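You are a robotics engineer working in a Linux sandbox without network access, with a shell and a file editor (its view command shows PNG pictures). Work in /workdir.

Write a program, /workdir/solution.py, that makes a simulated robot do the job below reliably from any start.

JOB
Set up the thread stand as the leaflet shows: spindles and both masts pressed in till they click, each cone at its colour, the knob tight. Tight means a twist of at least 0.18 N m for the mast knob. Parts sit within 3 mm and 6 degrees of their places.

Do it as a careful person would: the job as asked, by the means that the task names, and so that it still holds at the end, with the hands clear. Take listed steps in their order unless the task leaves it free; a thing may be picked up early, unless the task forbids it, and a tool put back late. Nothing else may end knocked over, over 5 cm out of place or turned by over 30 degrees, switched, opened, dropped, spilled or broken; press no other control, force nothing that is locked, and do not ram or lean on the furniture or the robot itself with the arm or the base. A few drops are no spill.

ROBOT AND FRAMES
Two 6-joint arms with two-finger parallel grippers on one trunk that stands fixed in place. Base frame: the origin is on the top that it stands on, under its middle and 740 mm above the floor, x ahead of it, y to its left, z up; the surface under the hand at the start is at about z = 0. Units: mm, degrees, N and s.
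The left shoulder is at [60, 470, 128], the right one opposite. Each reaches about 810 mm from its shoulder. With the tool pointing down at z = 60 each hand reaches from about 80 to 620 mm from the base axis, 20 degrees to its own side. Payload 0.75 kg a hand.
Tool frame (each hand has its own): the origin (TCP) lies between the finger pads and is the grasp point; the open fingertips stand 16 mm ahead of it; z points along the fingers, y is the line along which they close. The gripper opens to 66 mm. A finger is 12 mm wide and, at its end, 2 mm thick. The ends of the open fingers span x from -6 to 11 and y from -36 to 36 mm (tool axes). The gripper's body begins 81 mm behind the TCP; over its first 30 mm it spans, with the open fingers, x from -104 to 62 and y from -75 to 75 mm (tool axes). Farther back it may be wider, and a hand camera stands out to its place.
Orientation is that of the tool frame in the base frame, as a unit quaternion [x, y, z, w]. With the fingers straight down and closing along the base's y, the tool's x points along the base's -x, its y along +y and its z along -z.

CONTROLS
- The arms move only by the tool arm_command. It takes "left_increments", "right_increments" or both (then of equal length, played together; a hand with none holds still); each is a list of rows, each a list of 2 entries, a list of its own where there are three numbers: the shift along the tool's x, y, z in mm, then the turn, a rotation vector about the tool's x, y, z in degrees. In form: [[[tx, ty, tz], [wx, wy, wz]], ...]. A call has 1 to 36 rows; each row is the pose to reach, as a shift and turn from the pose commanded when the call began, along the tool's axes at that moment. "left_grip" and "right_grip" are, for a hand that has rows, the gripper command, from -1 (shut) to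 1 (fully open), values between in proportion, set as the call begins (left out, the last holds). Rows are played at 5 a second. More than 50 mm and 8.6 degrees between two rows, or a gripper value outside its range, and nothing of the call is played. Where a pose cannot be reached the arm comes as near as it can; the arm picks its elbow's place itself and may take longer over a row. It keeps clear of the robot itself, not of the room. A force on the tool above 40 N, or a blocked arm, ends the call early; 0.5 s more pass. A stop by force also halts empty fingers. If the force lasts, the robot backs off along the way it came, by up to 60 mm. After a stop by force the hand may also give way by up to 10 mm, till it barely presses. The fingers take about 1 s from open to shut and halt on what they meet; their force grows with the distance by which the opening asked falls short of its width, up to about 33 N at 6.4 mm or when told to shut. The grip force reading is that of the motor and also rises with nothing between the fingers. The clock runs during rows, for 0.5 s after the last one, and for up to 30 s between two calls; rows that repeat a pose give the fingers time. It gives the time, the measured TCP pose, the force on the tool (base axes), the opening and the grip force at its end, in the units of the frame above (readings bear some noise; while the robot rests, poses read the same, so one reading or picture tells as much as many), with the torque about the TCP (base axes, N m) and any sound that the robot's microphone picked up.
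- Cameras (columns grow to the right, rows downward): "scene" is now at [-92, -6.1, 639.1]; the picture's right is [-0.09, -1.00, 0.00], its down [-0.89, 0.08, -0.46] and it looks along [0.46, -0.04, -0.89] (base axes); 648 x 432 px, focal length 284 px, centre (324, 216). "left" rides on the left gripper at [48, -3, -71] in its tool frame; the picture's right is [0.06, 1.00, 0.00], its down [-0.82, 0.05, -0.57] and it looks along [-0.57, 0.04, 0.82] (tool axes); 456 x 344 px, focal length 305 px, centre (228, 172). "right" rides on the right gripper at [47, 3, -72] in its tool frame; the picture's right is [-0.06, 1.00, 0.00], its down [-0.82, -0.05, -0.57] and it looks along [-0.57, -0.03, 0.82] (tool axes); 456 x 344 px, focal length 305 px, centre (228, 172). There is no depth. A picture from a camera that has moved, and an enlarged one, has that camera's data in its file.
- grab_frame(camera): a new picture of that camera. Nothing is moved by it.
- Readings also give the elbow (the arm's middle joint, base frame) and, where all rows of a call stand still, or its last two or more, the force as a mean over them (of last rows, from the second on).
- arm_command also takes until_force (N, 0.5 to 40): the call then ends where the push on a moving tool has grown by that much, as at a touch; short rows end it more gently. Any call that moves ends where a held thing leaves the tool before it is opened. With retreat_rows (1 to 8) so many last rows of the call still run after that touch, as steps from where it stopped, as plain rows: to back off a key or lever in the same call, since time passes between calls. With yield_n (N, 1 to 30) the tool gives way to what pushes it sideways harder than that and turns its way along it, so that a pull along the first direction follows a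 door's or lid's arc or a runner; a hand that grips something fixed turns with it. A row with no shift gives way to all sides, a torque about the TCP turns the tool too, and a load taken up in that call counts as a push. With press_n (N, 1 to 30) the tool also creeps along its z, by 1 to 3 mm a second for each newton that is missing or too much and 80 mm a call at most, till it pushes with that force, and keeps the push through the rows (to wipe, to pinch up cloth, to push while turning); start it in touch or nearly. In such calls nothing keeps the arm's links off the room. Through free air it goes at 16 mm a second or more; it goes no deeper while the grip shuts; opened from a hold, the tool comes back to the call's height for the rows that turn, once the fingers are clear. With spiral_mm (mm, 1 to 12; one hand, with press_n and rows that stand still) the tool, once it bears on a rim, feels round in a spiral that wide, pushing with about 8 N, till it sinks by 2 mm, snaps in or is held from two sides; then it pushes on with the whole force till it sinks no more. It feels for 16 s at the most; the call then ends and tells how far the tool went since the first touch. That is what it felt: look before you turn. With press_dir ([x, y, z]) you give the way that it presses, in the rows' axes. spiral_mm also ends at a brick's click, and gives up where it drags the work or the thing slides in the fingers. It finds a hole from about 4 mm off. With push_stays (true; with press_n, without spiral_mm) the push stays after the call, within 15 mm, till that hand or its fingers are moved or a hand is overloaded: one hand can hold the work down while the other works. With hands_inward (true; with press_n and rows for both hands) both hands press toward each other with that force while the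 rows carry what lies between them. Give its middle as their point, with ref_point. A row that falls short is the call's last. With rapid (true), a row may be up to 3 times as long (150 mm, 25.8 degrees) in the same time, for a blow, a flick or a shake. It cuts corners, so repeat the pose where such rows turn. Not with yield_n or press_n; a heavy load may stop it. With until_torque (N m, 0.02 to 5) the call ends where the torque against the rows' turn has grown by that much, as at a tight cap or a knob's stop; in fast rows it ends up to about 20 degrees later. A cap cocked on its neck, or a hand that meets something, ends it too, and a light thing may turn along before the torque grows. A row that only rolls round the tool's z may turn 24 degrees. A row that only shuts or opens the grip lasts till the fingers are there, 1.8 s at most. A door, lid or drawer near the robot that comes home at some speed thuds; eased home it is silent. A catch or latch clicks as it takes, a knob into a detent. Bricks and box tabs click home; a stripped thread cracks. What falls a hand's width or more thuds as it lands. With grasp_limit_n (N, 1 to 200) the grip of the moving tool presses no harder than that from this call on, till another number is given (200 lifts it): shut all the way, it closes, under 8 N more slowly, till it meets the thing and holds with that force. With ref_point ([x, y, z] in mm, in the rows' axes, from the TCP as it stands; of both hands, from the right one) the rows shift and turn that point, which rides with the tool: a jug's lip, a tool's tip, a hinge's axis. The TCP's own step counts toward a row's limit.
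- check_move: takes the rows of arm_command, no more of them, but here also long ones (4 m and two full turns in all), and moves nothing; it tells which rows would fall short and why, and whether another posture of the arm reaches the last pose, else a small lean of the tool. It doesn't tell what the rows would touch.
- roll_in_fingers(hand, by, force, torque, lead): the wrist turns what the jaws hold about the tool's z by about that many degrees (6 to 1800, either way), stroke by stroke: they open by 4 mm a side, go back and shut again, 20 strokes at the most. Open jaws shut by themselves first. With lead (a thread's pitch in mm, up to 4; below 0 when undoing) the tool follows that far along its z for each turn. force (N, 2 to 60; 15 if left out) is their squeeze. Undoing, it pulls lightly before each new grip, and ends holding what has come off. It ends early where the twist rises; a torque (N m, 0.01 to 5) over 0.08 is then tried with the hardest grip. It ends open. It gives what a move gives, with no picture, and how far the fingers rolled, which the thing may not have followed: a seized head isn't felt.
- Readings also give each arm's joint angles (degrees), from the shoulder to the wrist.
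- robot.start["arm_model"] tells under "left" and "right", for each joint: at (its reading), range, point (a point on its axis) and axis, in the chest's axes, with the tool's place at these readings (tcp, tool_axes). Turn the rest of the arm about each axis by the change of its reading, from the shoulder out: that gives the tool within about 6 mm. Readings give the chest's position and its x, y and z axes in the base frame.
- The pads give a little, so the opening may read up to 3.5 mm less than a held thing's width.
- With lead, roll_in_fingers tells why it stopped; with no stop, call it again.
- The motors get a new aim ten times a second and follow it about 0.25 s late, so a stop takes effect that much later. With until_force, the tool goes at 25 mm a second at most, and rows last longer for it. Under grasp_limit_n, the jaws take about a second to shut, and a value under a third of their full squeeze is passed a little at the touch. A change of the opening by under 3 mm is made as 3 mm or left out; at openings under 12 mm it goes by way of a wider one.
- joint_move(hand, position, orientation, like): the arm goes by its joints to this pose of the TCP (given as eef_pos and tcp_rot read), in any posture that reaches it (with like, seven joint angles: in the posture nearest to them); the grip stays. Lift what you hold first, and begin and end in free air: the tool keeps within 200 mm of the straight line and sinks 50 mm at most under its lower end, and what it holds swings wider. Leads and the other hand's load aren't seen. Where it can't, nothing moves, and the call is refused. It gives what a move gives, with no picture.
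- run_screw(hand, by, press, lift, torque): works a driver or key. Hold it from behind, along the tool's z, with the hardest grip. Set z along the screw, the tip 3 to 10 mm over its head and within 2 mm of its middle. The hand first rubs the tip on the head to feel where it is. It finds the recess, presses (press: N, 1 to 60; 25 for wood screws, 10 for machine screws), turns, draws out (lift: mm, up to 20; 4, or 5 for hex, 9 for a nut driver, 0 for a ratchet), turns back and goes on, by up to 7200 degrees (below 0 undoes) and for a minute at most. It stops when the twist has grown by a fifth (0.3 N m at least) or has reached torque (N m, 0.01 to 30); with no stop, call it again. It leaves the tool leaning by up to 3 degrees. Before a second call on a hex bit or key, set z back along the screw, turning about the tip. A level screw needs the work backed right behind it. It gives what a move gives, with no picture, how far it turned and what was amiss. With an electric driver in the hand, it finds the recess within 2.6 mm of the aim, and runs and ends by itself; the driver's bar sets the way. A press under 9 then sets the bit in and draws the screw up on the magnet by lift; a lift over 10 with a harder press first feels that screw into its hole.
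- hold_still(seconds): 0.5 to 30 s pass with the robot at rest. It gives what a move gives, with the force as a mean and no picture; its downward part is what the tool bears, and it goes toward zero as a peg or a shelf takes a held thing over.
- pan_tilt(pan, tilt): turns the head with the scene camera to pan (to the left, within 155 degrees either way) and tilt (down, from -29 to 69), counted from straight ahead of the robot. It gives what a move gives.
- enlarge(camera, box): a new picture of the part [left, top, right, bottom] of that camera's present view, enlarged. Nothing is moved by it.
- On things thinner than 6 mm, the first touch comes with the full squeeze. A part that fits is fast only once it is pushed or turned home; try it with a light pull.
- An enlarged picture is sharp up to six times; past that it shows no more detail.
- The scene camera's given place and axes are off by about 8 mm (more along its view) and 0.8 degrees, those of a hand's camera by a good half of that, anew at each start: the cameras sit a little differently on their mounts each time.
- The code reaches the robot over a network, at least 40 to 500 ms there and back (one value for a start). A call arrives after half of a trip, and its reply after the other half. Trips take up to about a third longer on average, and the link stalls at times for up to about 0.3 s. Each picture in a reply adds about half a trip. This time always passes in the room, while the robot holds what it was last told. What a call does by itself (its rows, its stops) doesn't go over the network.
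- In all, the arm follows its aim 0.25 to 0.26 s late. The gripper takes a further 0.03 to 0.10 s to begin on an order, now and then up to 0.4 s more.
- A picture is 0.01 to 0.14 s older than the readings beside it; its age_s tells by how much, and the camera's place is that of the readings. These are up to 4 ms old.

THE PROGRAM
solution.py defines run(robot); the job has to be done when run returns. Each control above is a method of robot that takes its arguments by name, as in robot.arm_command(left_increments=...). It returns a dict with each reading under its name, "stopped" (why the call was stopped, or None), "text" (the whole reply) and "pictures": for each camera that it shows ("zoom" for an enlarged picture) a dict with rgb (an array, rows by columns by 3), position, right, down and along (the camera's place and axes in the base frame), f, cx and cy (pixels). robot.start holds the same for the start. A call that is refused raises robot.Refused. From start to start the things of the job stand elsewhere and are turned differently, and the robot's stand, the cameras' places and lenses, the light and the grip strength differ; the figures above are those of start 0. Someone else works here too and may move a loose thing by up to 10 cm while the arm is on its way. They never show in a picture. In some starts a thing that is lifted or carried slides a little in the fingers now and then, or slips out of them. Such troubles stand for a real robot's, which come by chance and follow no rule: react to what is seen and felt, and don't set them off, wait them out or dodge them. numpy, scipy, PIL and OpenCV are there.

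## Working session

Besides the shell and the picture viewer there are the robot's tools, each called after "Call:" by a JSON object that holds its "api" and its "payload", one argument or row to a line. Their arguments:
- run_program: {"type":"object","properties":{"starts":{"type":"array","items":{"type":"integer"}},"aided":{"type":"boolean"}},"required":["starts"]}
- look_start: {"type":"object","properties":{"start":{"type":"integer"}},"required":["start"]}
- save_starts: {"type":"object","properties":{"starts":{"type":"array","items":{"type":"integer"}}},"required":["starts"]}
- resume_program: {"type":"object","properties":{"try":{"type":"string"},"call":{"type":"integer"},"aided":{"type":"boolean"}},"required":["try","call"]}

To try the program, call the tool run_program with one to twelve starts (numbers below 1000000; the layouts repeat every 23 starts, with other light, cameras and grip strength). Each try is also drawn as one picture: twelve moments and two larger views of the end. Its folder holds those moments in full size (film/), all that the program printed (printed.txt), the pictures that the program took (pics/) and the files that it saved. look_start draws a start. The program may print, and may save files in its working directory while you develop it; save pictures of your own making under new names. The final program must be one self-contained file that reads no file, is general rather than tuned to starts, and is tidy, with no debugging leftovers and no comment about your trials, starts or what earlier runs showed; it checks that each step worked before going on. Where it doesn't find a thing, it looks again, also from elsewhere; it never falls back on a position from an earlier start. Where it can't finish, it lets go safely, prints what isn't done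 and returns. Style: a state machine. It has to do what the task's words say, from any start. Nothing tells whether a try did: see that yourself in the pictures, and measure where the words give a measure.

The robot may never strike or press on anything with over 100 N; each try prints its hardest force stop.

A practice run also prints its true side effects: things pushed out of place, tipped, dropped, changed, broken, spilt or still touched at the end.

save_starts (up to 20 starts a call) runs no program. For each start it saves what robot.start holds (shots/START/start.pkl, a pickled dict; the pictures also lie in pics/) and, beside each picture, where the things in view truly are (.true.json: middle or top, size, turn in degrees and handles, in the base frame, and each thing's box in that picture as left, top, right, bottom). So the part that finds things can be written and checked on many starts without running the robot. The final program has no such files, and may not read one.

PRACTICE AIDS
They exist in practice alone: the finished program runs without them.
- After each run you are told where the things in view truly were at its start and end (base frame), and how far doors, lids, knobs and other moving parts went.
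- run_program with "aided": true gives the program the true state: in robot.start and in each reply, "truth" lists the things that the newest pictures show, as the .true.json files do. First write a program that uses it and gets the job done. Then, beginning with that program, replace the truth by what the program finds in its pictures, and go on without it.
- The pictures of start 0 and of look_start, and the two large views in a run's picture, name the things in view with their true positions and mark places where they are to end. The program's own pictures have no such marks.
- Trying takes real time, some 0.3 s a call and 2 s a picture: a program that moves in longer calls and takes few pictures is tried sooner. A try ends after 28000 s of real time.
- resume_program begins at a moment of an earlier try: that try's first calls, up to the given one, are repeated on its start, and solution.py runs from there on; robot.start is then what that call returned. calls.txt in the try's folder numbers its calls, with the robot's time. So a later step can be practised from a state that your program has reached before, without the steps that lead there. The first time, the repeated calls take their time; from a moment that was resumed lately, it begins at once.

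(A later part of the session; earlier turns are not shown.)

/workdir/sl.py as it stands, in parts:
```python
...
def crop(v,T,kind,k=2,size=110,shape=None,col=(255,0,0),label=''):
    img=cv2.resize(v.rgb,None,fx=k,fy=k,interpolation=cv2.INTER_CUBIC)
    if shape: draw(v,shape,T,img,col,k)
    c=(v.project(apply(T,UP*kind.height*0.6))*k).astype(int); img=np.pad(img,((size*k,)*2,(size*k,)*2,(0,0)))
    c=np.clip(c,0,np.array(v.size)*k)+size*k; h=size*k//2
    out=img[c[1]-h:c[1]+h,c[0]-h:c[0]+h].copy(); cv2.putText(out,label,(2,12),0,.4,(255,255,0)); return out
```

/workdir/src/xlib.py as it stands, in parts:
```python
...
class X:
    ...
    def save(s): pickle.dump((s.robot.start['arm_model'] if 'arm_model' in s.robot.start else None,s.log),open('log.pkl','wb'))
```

Call:
{"api": "run_program", "payload": {
  "starts": [188,189,190,191,192,193,194,195,196,197,198,199]
}}

```text
start 188: the program ran to its end; ended at 1512 s after 683 calls; force stops 0; side effects: none; picture: runs/065_start188/film.png
truly, at the start (base frame, mm): thread stand base middle [367.0, 70.0, 20.0], turned 93.0 degrees; cone holder middle [82.0, -250.0, 16.0], turned -122.0 degrees; overlock cone middle [318.0, 311.0, 48.0], turned -11.0 degrees; cone holder middle [138.0, -54.0, 16.0], turned -88.0 degrees; overlock cone middle [171.0, 254.0, 48.0], turned 131.0 degrees; cone holder middle [488.0, -454.0, 16.0], turned 68.0 degrees; overlock cone middle [356.0, 428.0, 48.0], turned 18.0 degrees; cone holder middle [541.0, -251.0, 16.0], turned 62.0 degrees; overlock cone middle [203.0, 371.0, 48.0], turned 53.0 degrees; thread guide bar middle [237.0, -10.0, 7.0], turned -89.0 degrees; spindle middle [306.0, -164.0, 59.0], turned -59.0 degrees; spindle middle [326.0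, -197.0, 59.0], turned -59.0 degrees; spindle middle [346.0, -229.0, 59.0], turned -59.0 degrees; spindle middle [365.0, -262.0, 59.0], turned -59.0 degrees; lower mast middle [386.0, -296.0, 83.0], turned -59.0 degrees; mast extension middle [243.0, -232.0, 58.0], turned -53.0 degrees
truly, at the end (base frame, mm): thread stand base middle [205.0, -51.0, 20.0], turned 48.0 degrees; cone holder middle [301.0, 58.0, 39.0], turned 31.0 degrees; overlock cone middle [105.0, -154.0, 75.0], turned -130.0 degrees; overlock cone middle [161.0, -91.0, 75.0], turned 178.0 degrees; overlock cone middle [244.0, -4.0, 75.0], turned -41.0 degrees; overlock cone middle [300.0, 58.0, 75.0], turned 152.0 degrees; thread guide bar middle [203.0, -48.0, 248.0], turned -133.0 degrees; spindle middle [300.0, 59.0, 56.0], turned -118.0 degrees; lower mast middle [202.0, -48.0, 90.0], turned -42.0 degrees; mast extension middle [203.0, -48.0, 209.0], turned -43.0 degrees; mast knob middle [202.0, -48.0, 264.0], turned 138.0 degrees; spindle block middle [345.0, -232.0, 13.0], turned -58.0 degrees; leaflet middle [570.0, 224.0, 133.0], turned -86.0 degrees
place: the left arm was stopped: stopped in row 8 (left hand): the held thing left the tool; the commanded pose is now the measured one
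place: the left arm was stopped: stopped in row 5 (left hand): the held thing left the tool; the commanded pose is now the measured one
The thread stand is set up.

start 189: the program ran to its end; ended at 1098 s after 609 calls; force stops 0; side effects: none; picture: runs/065_start189/film.png
truly, at the start (base frame, mm): thread stand base middle [373.0, 34.0, 20.0], turned -96.0 degrees; cone holder middle [158.0, -109.0, 16.0], turned 161.0 degrees; overlock cone middle [414.0, 300.0, 48.0], turned 146.0 degrees; cone holder middle [186.0, -306.0, 16.0], turned -32.0 degrees; overlock cone middle [203.0, 277.0, 48.0], turned 85.0 degrees; cone holder middle [579.0, -158.0, 16.0], turned -119.0 degrees; overlock cone middle [353.0, 442.0, 48.0], turned 8.0 degrees; cone holder middle [161.0, -202.0, 16.0], turned 148.0 degrees; overlock cone middle [184.0, 375.0, 48.0], turned -147.0 degrees; thread guide bar middle [156.0, 81.0, 7.0], turned -122.0 degrees; spindle middle [393.0, -229.0, 59.0], turned -87.0 degrees; spindle middle [395.0, -267.0, 59.0], turned -87.0 degrees; spindle middle [397.0, -305.0, 59.0], turned -87.0 degrees; spindle middle [399.0, -343.0, 59.0], turned -87.0 degrees; lower mast middle [401.0, -383.0, 83.0], turned -87.0 degrees; mast extension middle [334.0, -301.0, 58.0], turned -53.0 degrees
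truly, at the end (base frame, mm): thread stand base middle [290.0, -94.0, 20.0], turned -104.0 degrees; overlock cone middle [330.0, 45.0, 75.0], turned 117.0 degrees; cone holder middle [278.0, -153.0, 39.0], turned -91.0 degrees; overlock cone middle [308.0, -36.0, 75.0], turned 145.0 degrees; overlock cone middle [278.0, -155.0, 75.0], turned -126.0 degrees; overlock cone middle [258.0, -234.0, 75.0], turned -131.0 degrees; thread guide bar middle [293.0, -95.0, 248.0], turned -105.0 degrees; spindle middle [330.0, 46.0, 56.0], turned -111.0 degrees; lower mast middle [293.0, -95.0, 90.0], turned -14.0 degrees; mast extension middle [293.0, -95.0, 209.0], turned -14.0 degrees; mast knob middle [293.0, -95.0, 264.0], turned -17.0 degrees; spindle block middle [396.0, -308.0, 13.0], turned -87.0 degrees; leaflet middle [596.0, 290.0, 133.0], turned -96.0 degrees
The thread stand is set up.

start 190: the program ran to its end; ended at 1170 s after 595 calls; force stops 0; side effects: none; picture: runs/065_start190/film.png
truly, at the start (base frame, mm): thread stand base middle [306.0, 46.0, 20.0], turned -84.0 degrees; cone holder middle [508.0, -382.0, 16.0], turned 14.0 degrees; overlock cone middle [421.0, 300.0, 48.0], turned -96.0 degrees; cone holder middle [290.0, -214.0, 16.0], turned 61.0 degrees; overlock cone middle [295.0, 314.0, 48.0], turned -78.0 degrees; cone holder middle [425.0, -7.0, 16.0], turned -89.0 degrees; overlock cone middle [427.0, 388.0, 48.0], turned -13.0 degrees; cone holder middle [209.0, -314.0, 16.0], turned -70.0 degrees; overlock cone middle [341.0, 496.0, 48.0], turned -160.0 degrees; thread guide bar middle [151.0, 111.0, 7.0], turned -78.0 degrees; spindle middle [426.0, -130.0, 59.0], turned -61.0 degrees; spindle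 middle [445.0, -164.0, 59.0], turned -61.0 degrees; spindle middle [463.0, -197.0, 59.0], turned -61.0 degrees; spindle middle [481.0, -230.0, 59.0], turned -61.0 degrees; lower mast middle [501.0, -265.0, 83.0], turned -61.0 degrees; mast extension middle [386.0, -357.0, 58.0], turned -119.0 degrees
truly, at the end (base frame, mm): thread stand base middle [316.0, -108.0, 20.0], turned -69.0 degrees; cone holder middle [370.0, -242.0, 39.0], turned 6.0 degrees; overlock cone middle [270.0, 30.0, 75.0], turned -135.0 degrees; overlock cone middle [299.0, -49.0, 75.0], turned -72.0 degrees; overlock cone middle [341.0, -161.0, 75.0], turned -38.0 degrees; overlock cone middle [369.0, -242.0, 75.0], turned 26.0 degrees; thread guide bar middle [320.0, -106.0, 248.0], turned -70.0 degrees; spindle middle [268.0, 29.0, 56.0], turned -25.0 degrees; lower mast middle [319.0, -106.0, 90.0], turned -69.0 degrees; mast extension middle [319.0, -106.0, 209.0], turned -70.0 degrees; mast knob middle [319.0, -106.0, 264.0], turned -129.0 degrees; leaflet middle [611.0, 300.0, 133.0], turned -97.0 degrees; spindle block middle [463.0, -200.0, 13.0], turned -61.0 degrees
pick: the cone holder is not where it was
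The thread stand is set up.

start 191: the program ran to its end; ended at 1151 s after 595 calls; force stops 0; side effects: none; picture: runs/065_start191/film.png
truly, at the start (base frame, mm): thread stand base middle [522.0, -22.0, 20.0], turned -11.0 degrees; cone holder middle [547.0, -221.0, 16.0], turned 141.0 degrees; overlock cone middle [357.0, 182.0, 48.0], turned -120.0 degrees; cone holder middle [146.0, -122.0, 16.0], turned 164.0 degrees; overlock cone middle [242.0, 272.0, 48.0], turned 4.0 degrees; cone holder middle [137.0, 0.0, 16.0], turned -39.0 degrees; overlock cone middle [319.0, 394.0, 48.0], turned -53.0 degrees; cone holder middle [283.0, -173.0, 16.0], turned 109.0 degrees; overlock cone middle [300.0, 494.0, 48.0], turned 2.0 degrees; thread guide bar middle [269.0, 42.0, 7.0], turned -93.0 degrees; spindle middle [419.0, -210.0, 59.0], turned -91.0 degrees; spindle middle [418.0, -248.0, 59.0], turned -91.0 degrees; spindle middle [418.0, -286.0, 59.0], turned -91.0 degrees; spindle middle [417.0, -324.0, 59.0], turned -91.0 degrees; lower mast middle [416.0, -364.0, 83.0], turned -91.0 degrees; mast extension middle [292.0, -346.0, 58.0], turned -112.0 degrees
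truly, at the end (base frame, mm): thread stand base middle [251.0, -81.0, 20.0], turned 28.0 degrees; overlock cone middle [123.0, -148.0, 75.0], turned -136.0 degrees; cone holder middle [197.0, -106.0, 39.0], turned 163.0 degrees; overlock cone middle [197.0, -108.0, 75.0], turned 18.0 degrees; overlock cone middle [302.0, -51.0, 75.0], turned -144.0 degrees; cone holder middle [377.0, -9.0, 39.0], turned 107.0 degrees; overlock cone middle [376.0, -11.0, 75.0], turned 15.0 degrees; thread guide bar middle [250.0, -78.0, 248.0], turned 28.0 degrees; lower mast middle [250.0, -78.0, 90.0], turned -62.0 degrees; mast extension middle [250.0, -78.0, 209.0], turned -61.0 degrees; mast knob middle [250.0, -78.0, 264.0], turned 23.0 degrees; leaflet middle [543.0, 294.0, 133.0], turned -85.0 degrees; spindle block middle [417.0, -288.0, 13.0], turned -91.0 degrees
haul: the left arm was stopped: stopped in row 1 (left hand): the held thing left the tool; the commanded pose is now the measured one
The thread stand is set up.

start 192: the program ran to its end; ended at 1134 s after 602 calls; force stops 0; side effects: none; picture: runs/065_start192/film.png
truly, at the start (base frame, mm): thread stand base middle [334.0, 42.0, 20.0], turned -92.0 degrees; cone holder middle [214.0, -410.0, 16.0], turned 47.0 degrees; overlock cone middle [432.0, 299.0, 48.0], turned -99.0 degrees; cone holder middle [554.0, -193.0, 16.0], turned -17.0 degrees; overlock cone middle [248.0, 281.0, 48.0], turned 104.0 degrees; cone holder middle [465.0, -7.0, 16.0], turned 113.0 degrees; overlock cone middle [379.0, 465.0, 48.0], turned 37.0 degrees; cone holder middle [163.0, -306.0, 16.0], turned -17.0 degrees; overlock cone middle [233.0, 486.0, 48.0], turned 21.0 degrees; thread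 guide bar middle [194.0, 29.0, 7.0], turned 107.0 degrees; spindle middle [401.0, -258.0, 59.0], turned -89.0 degrees; spindle middle [402.0, -296.0, 59.0], turned -89.0 degrees; spindle middle [403.0, -334.0, 59.0], turned -89.0 degrees; spindle middle [403.0, -372.0, 59.0], turned -89.0 degrees; lower mast middle [404.0, -412.0, 83.0], turned -89.0 degrees; mast extension middle [335.0, -352.0, 58.0], turned -71.0 degrees
truly, at the end (base frame, mm): thread stand base middle [232.0, -70.0, 20.0], turned -58.0 degrees; cone holder middle [267.0, -119.0, 39.0], turned -11.0 degrees; overlock cone middle [158.0, 56.0, 75.0], turned -158.0 degrees; cone holder middle [312.0, -191.0, 39.0], turned -30.0 degrees; overlock cone middle [204.0, -19.0, 75.0], turned 76.0 degrees; overlock cone middle [268.0, -121.0, 75.0], turned -6.0 degrees; cone holder middle [203.0, -18.0, 39.0], turned -96.0 degrees; overlock cone middle [313.0, -191.0, 75.0], turned -86.0 degrees; thread guide bar middle [235.0, -68.0, 248.0], turned 126.0 degrees; spindle middle [158.0, 55.0, 56.0], turned 2.0 degrees; lower mast middle [235.0, -68.0, 90.0], turned -58.0 degrees; mast extension middle [235.0, -68.0, 209.0], turned -59.0 degrees; mast knob middle [235.0, -68.0, 264.0], turned -152.0 degrees; spindle block middle [401.0, -337.0, 13.0], turned -89.0 degrees; leaflet middle [616.0, 362.0, 133.0], turned -94.0 degrees
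The thread stand is set up.

start 193: the program ran to its end; ended at 1464 s after 667 calls; force stops 0; side effects: none; picture: runs/065_start193/film.png
truly, at the start (base frame, mm): thread stand base middle [425.0, -77.0, 20.0], turned 156.0 degrees; cone holder middle [30.0, -221.0, 16.0], turned -129.0 degrees; overlock cone middle [327.0, 184.0, 48.0], turned -107.0 degrees; cone holder middle [211.0, -281.0, 16.0], turned 49.0 degrees; overlock cone middle [182.0, 206.0, 48.0], turned -95.0 degrees; cone holder middle [121.0, 13.0, 16.0], turned -20.0 degrees; overlock cone middle [337.0, 341.0, 48.0], turned -122.0 degrees; cone holder middle [110.0, -294.0, 16.0], turned 22.0 degrees; overlock cone middle [230.0, 326.0, 48.0], turned 57.0 degrees; thread guide bar middle [196.0, -1.0, 7.0], turned -92.0 degrees; spindle middle [444.0, -273.0, 59.0], turned -116.0 degrees; spindle middle [428.0, -307.0, 59.0], turned -116.0 degrees; spindle middle [411.0, -342.0, 59.0], turned -116.0 degrees; spindle middle [395.0, -376.0, 59.0], turned -116.0 degrees; lower mast middle [377.0, -412.0, 83.0], turned -116.0 degrees; mast extension middle [214.0, -386.0, 58.0], turned -70.0 degrees
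truly, at the end (base frame, mm): thread stand base middle [292.0, -95.0, 20.0], turned 177.0 degrees; overlock cone middle [437.0, -106.0, 75.0], turned 100.0 degrees; cone holder middle [436.0, -105.0, 39.0], turned 46.0 degrees; overlock cone middle [351.0, -102.0, 75.0], turned 155.0 degrees; cone holder middle [352.0, -101.0, 39.0], turned -56.0 degrees; overlock cone middle [232.0, -96.0, 75.0], turned -105.0 degrees; cone holder middle [232.0, -96.0, 39.0], turned 125.0 degrees; overlock cone middle [149.0, -90.0, 75.0], turned 114.0 degrees; thread guide bar middle [292.0, -98.0, 248.0], turned -3.0 degrees; lower mast middle [292.0, -98.0, 90.0], turned -93.0 degrees; mast extension middle [292.0, -98.0, 209.0], turned 87.0 degrees; mast knob middle [292.0, -98.0, 264.0], turned -19.0 degrees; spindle block middle [410.0, -343.0, 13.0], turned -116.0 degrees; leaflet middle [571.0, 317.0, 133.0], turned -84.0 degrees
pick: the orange cone is not where it was
place: the left arm was stopped: stopped in row 13 (left hand): the held thing left the tool; the commanded pose is now the measured one
place: the left arm was stopped: stopped in row 7 (left hand): the held thing left the tool; the commanded pose is now the measured one
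place: the left arm was stopped: stopped in row 6 (left hand): the held thing left the tool; the commanded pose is now the measured one
The thread stand is set up.

start 194: the program ran to its end; ended at 1614 s after 823 calls; force stops 0; side effects: none; picture: runs/065_start194/film.png
truly, at the start (base frame, mm): thread stand base middle [319.0, 30.0, 20.0], turned -88.0 degrees; cone holder middle [573.0, -75.0, 16.0], turned -138.0 degrees; overlock cone middle [408.0, 299.0, 48.0], turned -112.0 degrees; cone holder middle [310.0, -393.0, 16.0], turned 117.0 degrees; overlock cone middle [201.0, 227.0, 48.0], turned -170.0 degrees; cone holder middle [490.0, -12.0, 16.0], turned 71.0 degrees; overlock cone middle [467.0, 405.0, 48.0], turned 171.0 degrees; cone holder middle [311.0, -210.0, 16.0], turned -103.0 degrees; overlock cone middle [260.0, 486.0, 48.0], turned 119.0 degrees; thread guide bar middle [174.0, -23.0, 7.0], turned -75.0 degrees; spindle middle [447.0, -203.0, 59.0], turned -107.0 degrees; spindle middle [436.0, -239.0, 59.0], turned -107.0 degrees; spindle middle [425.0, -275.0, 59.0], turned -107.0 degrees; spindle middle [415.0, -312.0, 59.0], turned -107.0 degrees; lower mast middle [403.0, -350.0, 83.0], turned -107.0 degrees; mast extension middle [259.0, -281.0, 58.0], turned -77.0 degrees
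truly, at the end (base frame, mm): thread stand base middle [205.0, -76.0, 20.0], turned -150.0 degrees; overlock cone middle [334.0, -8.0, 75.0], turned -157.0 degrees; overlock cone middle [259.0, -51.0, 75.0], turned -171.0 degrees; cone holder middle [259.0, -50.0, 39.0], turned -3.0 degrees; overlock cone middle [157.0, -109.0, 75.0], turned 95.0 degrees; overlock cone middle [81.0, -151.0, 75.0], turned 149.0 degrees; thread guide bar middle [207.0, -79.0, 248.0], turned -150.0 degrees; lower mast middle [207.0, -79.0, 90.0], turned -60.0 degrees; mast extension middle [207.0, -79.0, 209.0], turned 120.0 degrees; mast knob middle [207.0, -79.0, 264.0], turned 54.0 degrees; spindle block middle [423.0, -279.0, 13.0], turned -106.0 degrees; leaflet middle [627.0, 361.0, 133.0], turned -93.0 degrees
haul: the right arm was stopped: stopped in row 4 (right hand): the held thing left the tool; the commanded pose is now the measured one
inspect: the spindle is not in its place
place: the right arm was stopped: stopped in row 6 (right hand): the held thing left the tool; the commanded pose is now the measured one
The thread stand is set up.

start 195: the program ran to its end; ended at 1273 s after 604 calls; force stops 0; side effects: none; picture: runs/065_start195/film.png
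truly, at the start (base frame, mm): thread stand base middle [331.0, 21.0, 20.0], turned -89.0 degrees; cone holder middle [468.0, -108.0, 16.0], turned 80.0 degrees; overlock cone middle [381.0, 348.0, 48.0], turned -115.0 degrees; cone holder middle [178.0, -223.0, 16.0], turned 110.0 degrees; overlock cone middle [151.0, 295.0, 48.0], turned -175.0 degrees; cone holder middle [265.0, -229.0, 16.0], turned 80.0 degrees; overlock cone middle [445.0, 472.0, 48.0], turned -92.0 degrees; cone holder middle [97.0, -50.0, 16.0], turned -4.0 degrees; overlock cone middle [218.0, 414.0, 48.0], turned 110.0 degrees; thread guide bar middle [234.0, 30.0, 7.0], turned -86.0 degrees; spindle middle [473.0, -232.0, 59.0], turned -64.0 degrees; spindle middle [489.0, -266.0, 59.0], turned -64.0 degrees; spindle middle [506.0, -300.0, 59.0], turned -64.0 degrees; spindle middle [522.0, -335.0, 59.0], turned -64.0 degrees; lower mast middle [539.0, -371.0, 83.0], turned -64.0 degrees; mast extension middle [260.0, -386.0, 58.0], turned -52.0 degrees
truly, at the end (base frame, mm): thread stand base middle [360.0, -144.0, 20.0], turned -78.0 degrees; cone holder middle [351.0, -85.0, 39.0], turned 113.0 degrees; overlock cone middle [333.0, -1.0, 75.0], turned -149.0 degrees; cone holder middle [375.0, -203.0, 39.0], turned 93.0 degrees; overlock cone middle [351.0, -85.0, 75.0], turned 92.0 degrees; cone holder middle [334.0, -1.0, 39.0], turned 77.0 degrees; overlock cone middle [375.0, -202.0, 75.0], turned 136.0 degrees; cone holder middle [393.0, -285.0, 39.0], turned -66.0 degrees; overlock cone middle [394.0, -285.0, 75.0], turned 79.0 degrees; thread guide bar middle [363.0, -143.0, 248.0], turned -78.0 degrees; lower mast middle [363.0, -143.0, 90.0], turned 12.0 degrees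; mast extension middle [363.0, -143.0, 209.0], turned 12.0 degrees; mast knob middle [363.0, -143.0, 264.0], turned 52.0 degrees; spindle block middle [503.0, -304.0, 13.0], turned -64.0 degrees; leaflet middle [631.0, 254.0, 133.0], turned -99.0 degrees
pick: the cone holder is not where it was
The thread stand is set up.

start 196: the program ran to its end; ended at 1092 s after 598 calls; force stops 0; side effects: none; picture: runs/065_start196/film.png
truly, at the start (base frame, mm): thread stand base middle [323.0, -30.0, 20.0], turned -85.0 degrees; cone holder middle [51.0, -118.0, 16.0], turned 96.0 degrees; overlock cone middle [339.0, 237.0, 48.0], turned -58.0 degrees; cone holder middle [549.0, -245.0, 16.0], turned 82.0 degrees; overlock cone middle [141.0, 203.0, 48.0], turned -110.0 degrees; cone holder middle [129.0, -298.0, 16.0], turned -129.0 degrees; overlock cone middle [237.0, 293.0, 48.0], turned 43.0 degrees; cone holder middle [215.0, -332.0, 16.0], turned -87.0 degrees; overlock cone middle [134.0, 305.0, 48.0], turned 160.0 degrees; thread guide bar middle [161.0, -36.0, 7.0], turned 79.0 degrees; spindle middle [336.0, -276.0, 59.0], turned -83.0 degrees; spindle middle [341.0, -313.0, 59.0], turned -83.0 degrees; spindle middle [345.0, -351.0, 59.0], turned -83.0 degrees; spindle middle [350.0, -389.0, 59.0], turned -83.0 degrees; lower mast middle [354.0, -429.0, 83.0], turned -83.0 degrees; mast extension middle [272.0, -312.0, 58.0], turned -94.0 degrees
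truly, at the end (base frame, mm): thread stand base middle [259.0, -93.0, 20.0], turned -101.0 degrees; overlock cone middle [290.0, 50.0, 75.0], turned -84.0 degrees; overlock cone middle [271.0, -34.0, 75.0], turned -45.0 degrees; cone holder middle [289.0, 49.0, 39.0], turned 99.0 degrees; overlock cone middle [251.0, -154.0, 75.0], turned 93.0 degrees; cone holder middle [272.0, -35.0, 39.0], turned -98.0 degrees; overlock cone middle [236.0, -237.0, 75.0], turned 165.0 degrees; thread guide bar middle [262.0, -94.0, 248.0], turned 79.0 degrees; spindle middle [289.0, 49.0, 56.0], turned -114.0 degrees; lower mast middle [262.0, -94.0, 90.0], turned -11.0 degrees; mast extension middle [262.0, -94.0, 209.0], turned -102.0 degrees; mast knob middle [262.0, -94.0, 264.0], turned -10.0 degrees; spindle block middle [345.0, -354.0, 13.0], turned -83.0 degrees; leaflet middle [544.0, 190.0, 133.0], turned -101.0 degrees
pick: the cone holder is not where it was
The thread stand is set up.

start 197: the program ran to its end; ended at 1294 s after 672 calls; force stops 0; side effects: none; picture: runs/065_start197/film.png
truly, at the start (base frame, mm): thread stand base middle [361.0, 32.0, 20.0], turned -95.0 degrees; cone holder middle [174.0, -303.0, 16.0], turned 44.0 degrees; overlock cone middle [450.0, 278.0, 48.0], turned -105.0 degrees; cone holder middle [619.0, -217.0, 16.0], turned -16.0 degrees; overlock cone middle [175.0, 300.0, 48.0], turned 107.0 degrees; cone holder middle [586.0, -99.0, 16.0], turned 124.0 degrees; overlock cone middle [416.0, 399.0, 48.0], turned 158.0 degrees; cone holder middle [483.0, -118.0, 16.0], turned 62.0 degrees; overlock cone middle [226.0, 466.0, 48.0], turned 131.0 degrees; thread guide bar middle [209.0,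 13.0, 7.0], turned 74.0 degrees; spindle middle [406.0, -204.0, 59.0], turned -92.0 degrees; spindle middle [404.0, -242.0, 59.0], turned -92.0 degrees; spindle middle [403.0, -280.0, 59.0], turned -92.0 degrees; spindle middle [402.0, -318.0, 59.0], turned -92.0 degrees; lower mast middle [400.0, -358.0, 83.0], turned -92.0 degrees; mast extension middle [222.0, -232.0, 58.0], turned -86.0 degrees
truly, at the end (base frame, mm): thread stand base middle [183.0, -65.0, 20.0], turned -131.0 degrees; overlock cone middle [281.0, 41.0, 75.0], turned -146.0 degrees; overlock cone middle [224.0, -21.0, 75.0], turned 141.0 degrees; overlock cone middle [146.0, -113.0, 75.0], turned 86.0 degrees; overlock cone middle [89.0, -176.0, 75.0], turned -164.0 degrees; thread guide bar middle [185.0, -67.0, 248.0], turned 48.0 degrees; spindle middle [281.0, 42.0, 56.0], turned -131.0 degrees; lower mast middle [185.0, -67.0, 90.0], turned -41.0 degrees; mast extension middle [185.0, -67.0, 209.0], turned -41.0 degrees; mast knob middle [185.0, -67.0, 264.0], turned 75.0 degrees; spindle block middle [401.0, -283.0, 13.0], turned -91.0 degrees; leaflet middle [636.0, 272.0, 133.0], turned -85.0 degrees
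haul: the right arm was stopped: stopped in row 3 (right hand): the held thing left the tool; the commanded pose is now the measured one
place: the right arm was stopped: stopped in row 14 (right hand): the held thing left the tool; the commanded pose is now the measured one
pick: the fingers did not get hold of the cone holder
The thread stand is set up.

start 198: the program ran to its end; ended at 1239 s after 581 calls; force stops 0; side effects: none; picture: runs/065_start198/film.png
truly, at the start (base frame, mm): thread stand base middle [434.0, -5.0, 20.0], turned 174.0 degrees; cone holder middle [84.0, -329.0, 16.0], turned -56.0 degrees; overlock cone middle [292.0, 140.0, 48.0], turned -24.0 degrees; cone holder middle [238.0, -264.0, 16.0], turned -150.0 degrees; overlock cone middle [280.0, 265.0, 48.0], turned 12.0 degrees; cone holder middle [48.0, -178.0, 16.0], turned 87.0 degrees; overlock cone middle [307.0, 393.0, 48.0], turned -91.0 degrees; cone holder middle [269.0, -145.0, 16.0], turned 114.0 degrees; overlock cone middle [114.0, 342.0, 48.0], turned -97.0 degrees; thread guide bar middle [188.0, -14.0, 7.0], turned -91.0 degrees; spindle middle [351.0, -187.0, 59.0], turned -62.0 degrees; spindle middle [368.0, -221.0, 59.0], turned -62.0 degrees; spindle middle [386.0, -254.0, 59.0], turned -62.0 degrees; spindle middle [403.0, -288.0, 59.0], turned -62.0 degrees; lower mast middle [422.0, -324.0, 83.0], turned -62.0 degrees; mast extension middle [331.0, -420.0, 58.0], turned -78.0 degrees
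truly, at the end (base frame, mm): thread stand base middle [267.0, -75.0, 20.0], turned -168.0 degrees; cone holder middle [126.0, -109.0, 39.0], turned 58.0 degrees; overlock cone middle [411.0, -49.0, 75.0], turned -87.0 degrees; overlock cone middle [327.0, -67.0, 75.0], turned 39.0 degrees; cone holder middle [327.0, -66.0, 39.0], turned 53.0 degrees; overlock cone middle [210.0, -92.0, 75.0], turned -94.0 degrees; cone holder middle [209.0, -91.0, 39.0], turned 97.0 degrees; overlock cone middle [126.0, -109.0, 75.0], turned 4.0 degrees; thread guide bar middle [268.0, -78.0, 248.0], turned -168.0 degrees; lower mast middle [268.0, -78.0, 90.0], turned 12.0 degrees; mast extension middle [268.0, -78.0, 209.0], turned 12.0 degrees; mast knob middle [268.0, -78.0, 264.0], turned 29.0 degrees; leaflet middle [491.0, 300.0, 133.0], turned -85.0 degrees; spindle block middle [383.0, -259.0, 13.0], turned -62.0 degrees
The thread stand is set up.

start 199: the program ran to its end; ended at 1077 s after 580 calls; force stops 0; side effects: none; picture: runs/065_start199/film.png
truly, at the start (base frame, mm): thread stand base middle [350.0, 52.0, 20.0], turned -90.0 degrees; cone holder middle [560.0, -91.0, 16.0], turned -152.0 degrees; overlock cone middle [347.0, 336.0, 48.0], turned -83.0 degrees; cone holder middle [331.0, -212.0, 16.0], turned 44.0 degrees; overlock cone middle [191.0, 249.0, 48.0], turned -32.0 degrees; cone holder middle [22.0, -218.0, 16.0], turned 47.0 degrees; overlock cone middle [257.0, 348.0, 48.0], turned -163.0 degrees; cone holder middle [315.0, -481.0, 16.0], turned -147.0 degrees; overlock cone middle [238.0, 511.0, 48.0], turned 124.0 degrees; thread guide bar middle [149.0, 34.0, 7.0], turned -66.0 degrees; spindle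 middle [410.0, -197.0, 59.0], turned -88.0 degrees; spindle middle [412.0, -235.0, 59.0], turned -88.0 degrees; spindle middle [413.0, -273.0, 59.0], turned -88.0 degrees; spindle middle [415.0, -311.0, 59.0], turned -88.0 degrees; lower mast middle [416.0, -351.0, 83.0], turned -88.0 degrees; mast extension middle [359.0, -339.0, 58.0], turned -57.0 degrees
truly, at the end (base frame, mm): thread stand base middle [188.0, -46.0, 20.0], turned -130.0 degrees; overlock cone middle [285.0, 62.0, 75.0], turned -120.0 degrees; overlock cone middle [230.0, -3.0, 75.0], turned -58.0 degrees; overlock cone middle [152.0, -95.0, 75.0], turned -144.0 degrees; cone holder middle [96.0, -159.0, 39.0], turned -68.0 degrees; overlock cone middle [96.0, -160.0, 75.0], turned -68.0 degrees; thread guide bar middle [190.0, -49.0, 248.0], turned -131.0 degrees; spindle middle [284.0, 62.0, 56.0], turned -115.0 degrees; lower mast middle [190.0, -48.0, 90.0], turned -40.0 degrees; mast extension middle [190.0, -48.0, 209.0], turned -40.0 degrees; mast knob middle [190.0, -48.0, 264.0], turned -78.0 degrees; spindle block middle [410.0, -277.0, 13.0], turned -86.0 degrees; leaflet middle [620.0, 221.0, 133.0], turned -103.0 degrees
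The thread stand is set up.
```

```bash
cd /workdir && md5sum solution.py && ls -la solution.py && ls runs/065_start192 && ls runs/065_start192/film && tail -30 runs/065_start192/calls.txt | cut -c1-260 && ls runs/065_start192/pics | tail -5; ls resume.pkl 2>&1
```

```text
b2072fdef9c472150d695dfb2c8f19f8  solution.py
-rw-r--r-- 1 agent agent 128396 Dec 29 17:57 solution.py
calls.txt
film
film.png
pics
printed.txt
solution.py
00_0s.png
01_47s.png
02_81s.png
03_130s.png
04_186s.png
05_275s.png
06_349s.png
07_486s.png
08_670s.png
09_879s.png
10_977s.png
11_1134s.png
573 1067.0 s arm_command
574 1072.6 s arm_command
575 1074.0 s arm_command
576 1075.6 s arm_command
577 1079.1 s arm_command
578 1080.5 s arm_command
579 1082.3 s arm_command
580 1083.5 s arm_command
581 1089.2 s arm_command
582 1090.6 s arm_command
583 1092.2 s arm_command
584 1095.6 s arm_command
585 1097.0 s arm_command
586 1098.8 s arm_command
587 1100.0 s arm_command
588 1105.6 s arm_command
589 1107.0 s arm_command
590 1108.6 s arm_command
591 1112.1 s arm_command
592 1113.5 s arm_command
593 1115.3 s arm_command
594 1116.5 s arm_command
595 1118.5 s arm_command
596 1119.5 s arm_command
597 1120.5 s arm_command
598 1121.5 s arm_command
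599 1122.9 s arm_command
600 1124.5 s arm_command
601 1126.3 s arm_command
602 1134.2 s arm_command
584_right.png
588_right.json
588_right.png
590_right.json
590_right.png
ls: cannot access 'resume.pkl': No such file or directory
```

View /workdir/runs/065_start192/film.png

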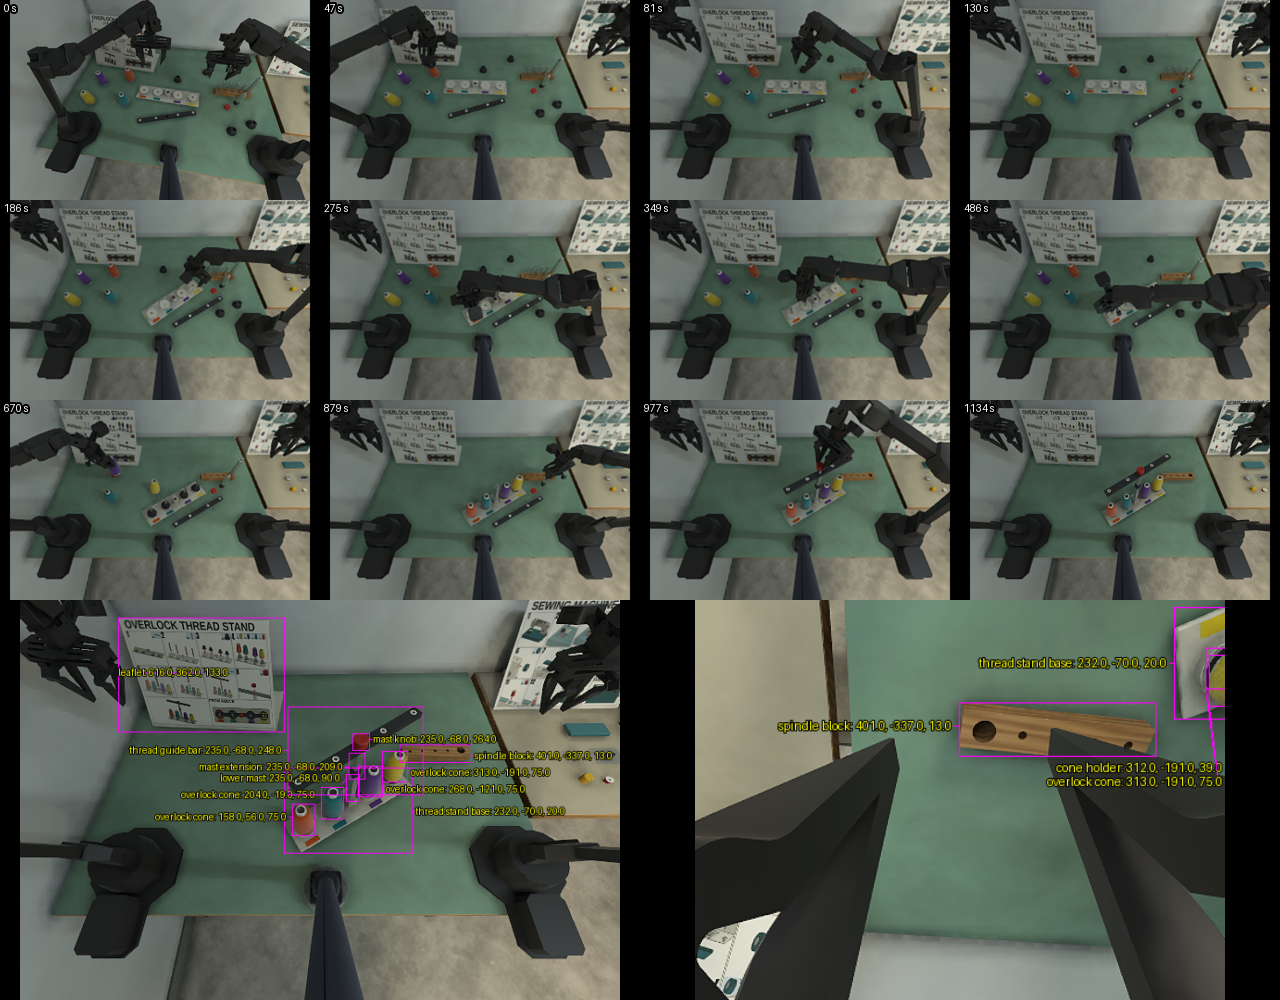

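```bash
cd /workdir && python3 - <<'E'
from PIL import Image, ImageDraw
import glob
tiles=[]
for s in range(188,200):
    f=sorted(glob.glob(f'runs/065_start{s}/film/*.png'))[-1]
    im=Image.open(f).convert('RGB'); w,h=im.size
    c=im.crop((int(w*.33),int(h*.17),int(w*.73),int(h*.72))).resize((390,357),Image.LANCZOS)
    ImageDraw.Draw(c).text((4,4),str(s),fill='yellow'); tiles.append(c)
M=Image.new('RGB',(390*4,357*3))
for i,t in enumerate(tiles): M.paste(t,(i%4*390,i//4*357))
M.save('view/end065.png')
fs=sorted(glob.glob('runs/065_start192/pics/*_right.png'),key=lambda f:int(f.split('/')[-1].split('_')[0]))[-9:]
M=Image.new('RGB',(456*3,344*3))
for i,f in enumerate(fs):
    im=Image.open(f).convert('RGB'); ImageDraw.Draw(im).text((4,4),f.split('/')[-1],fill='yellow'); M.paste(im,(i%3*456,i//3*344))
M.save('view/bar192.png')
E
```

```text
(no output)
```

View /workdir/view/end065.png

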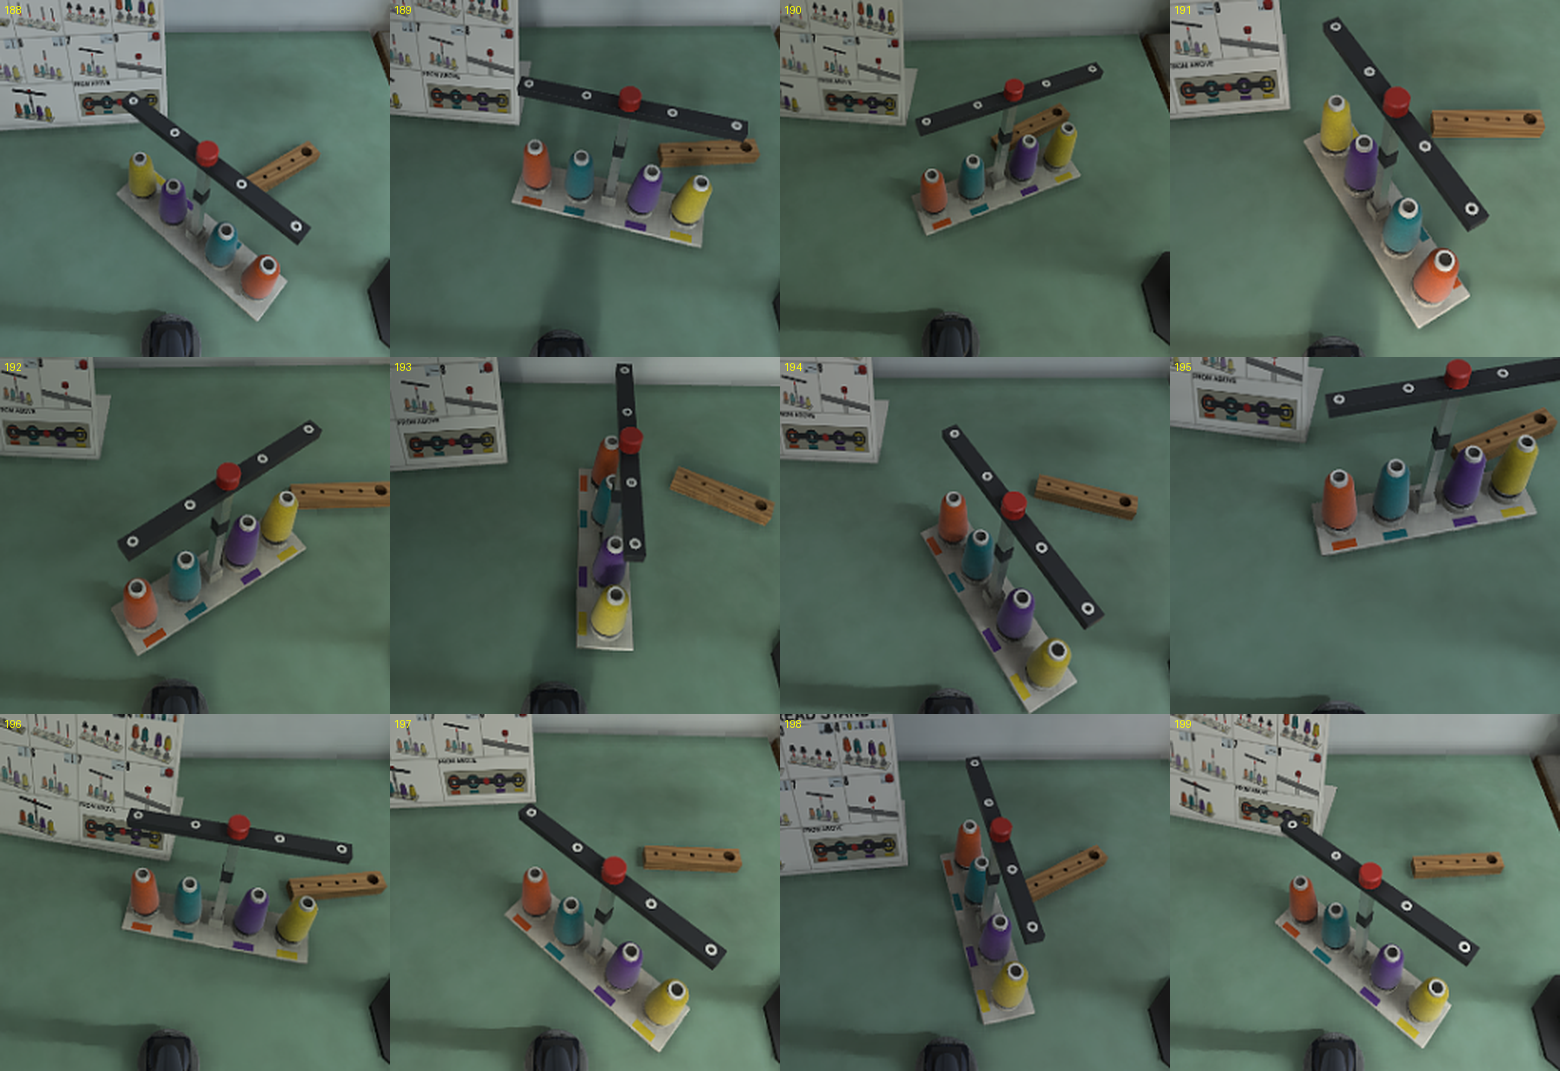

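View /workdir/view/bar192.png

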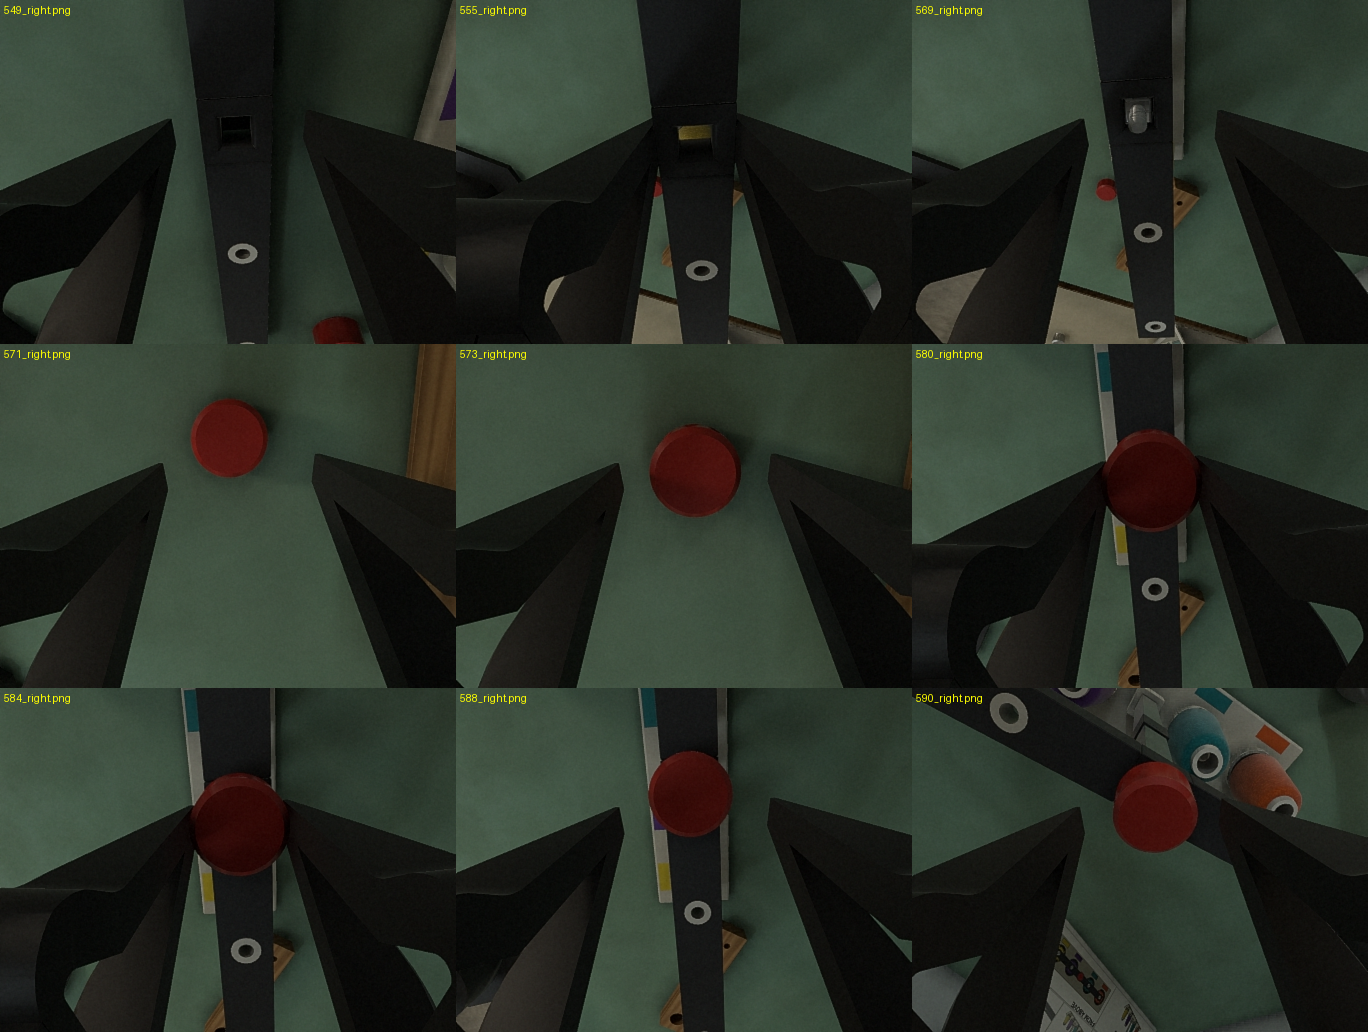

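```bash
cd /workdir && cp solution.py final_065.py && cmp solution.py runs/065_start192/solution.py && echo same && awk 'NR>1{printf "%s:%.1f%s ", $1, $2-p, ($4=="arm_command"?"":"("$4")")} {p=$2}' runs/065_start192/calls.txt | tr ' ' '\n' | tail -75 | tr '\n' ' '; echo; head -3 runs/065_start192/calls.txt; cat runs/065_start192/pics/590_right.json; echo
```

```text
same
528:7.9 529:0.1(grab_frame) 530:1.3 531:1.2 532:1.4 533:0.2(grab_frame) 534:1.5 535:1.8 536:1.6 537:0.1(grab_frame) 538:6.8 539:0.1(grab_frame) 540:2.1 541:1.4 542:1.2 543:1.0 544:1.8 545:1.2 546:5.6 547:1.4 548:1.6 549:3.5 550:1.8 551:1.2 552:5.6 553:1.4 554:1.6 555:3.6 556:1.0 557:1.8 558:1.2 559:5.8 560:1.4 561:1.6 562:3.4 563:1.1 564:1.0 565:1.8 566:1.2 567:5.7 568:1.5 569:1.6 570:3.5 571:1.2 572:1.8 573:1.2 574:5.6 575:1.4 576:1.6 577:3.5 578:1.4 579:1.8 580:1.2 581:5.7 582:1.4 583:1.6 584:3.4 585:1.4 586:1.8 587:1.2 588:5.6 589:1.4 590:1.6 591:3.5 592:1.4 593:1.8 594:1.2 595:2.0 596:1.0 597:1.0 598:1.0 599:1.4 600:1.6 601:1.8 602:7.9 
1 1.2 s pan_tilt
2 4.2 s arm_command
3 7.0 s arm_command
{"position": [214.5, -108.7, 369.6], "right": [-0.8597, 0.5096, -0.0345], "down": [0.4032, 0.7187, 0.5665], "along": [0.3134, 0.4732, -0.8233], "f": 305.3, "cx": 228.0, "cy": 172.0, "age_s": 0.051}
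```

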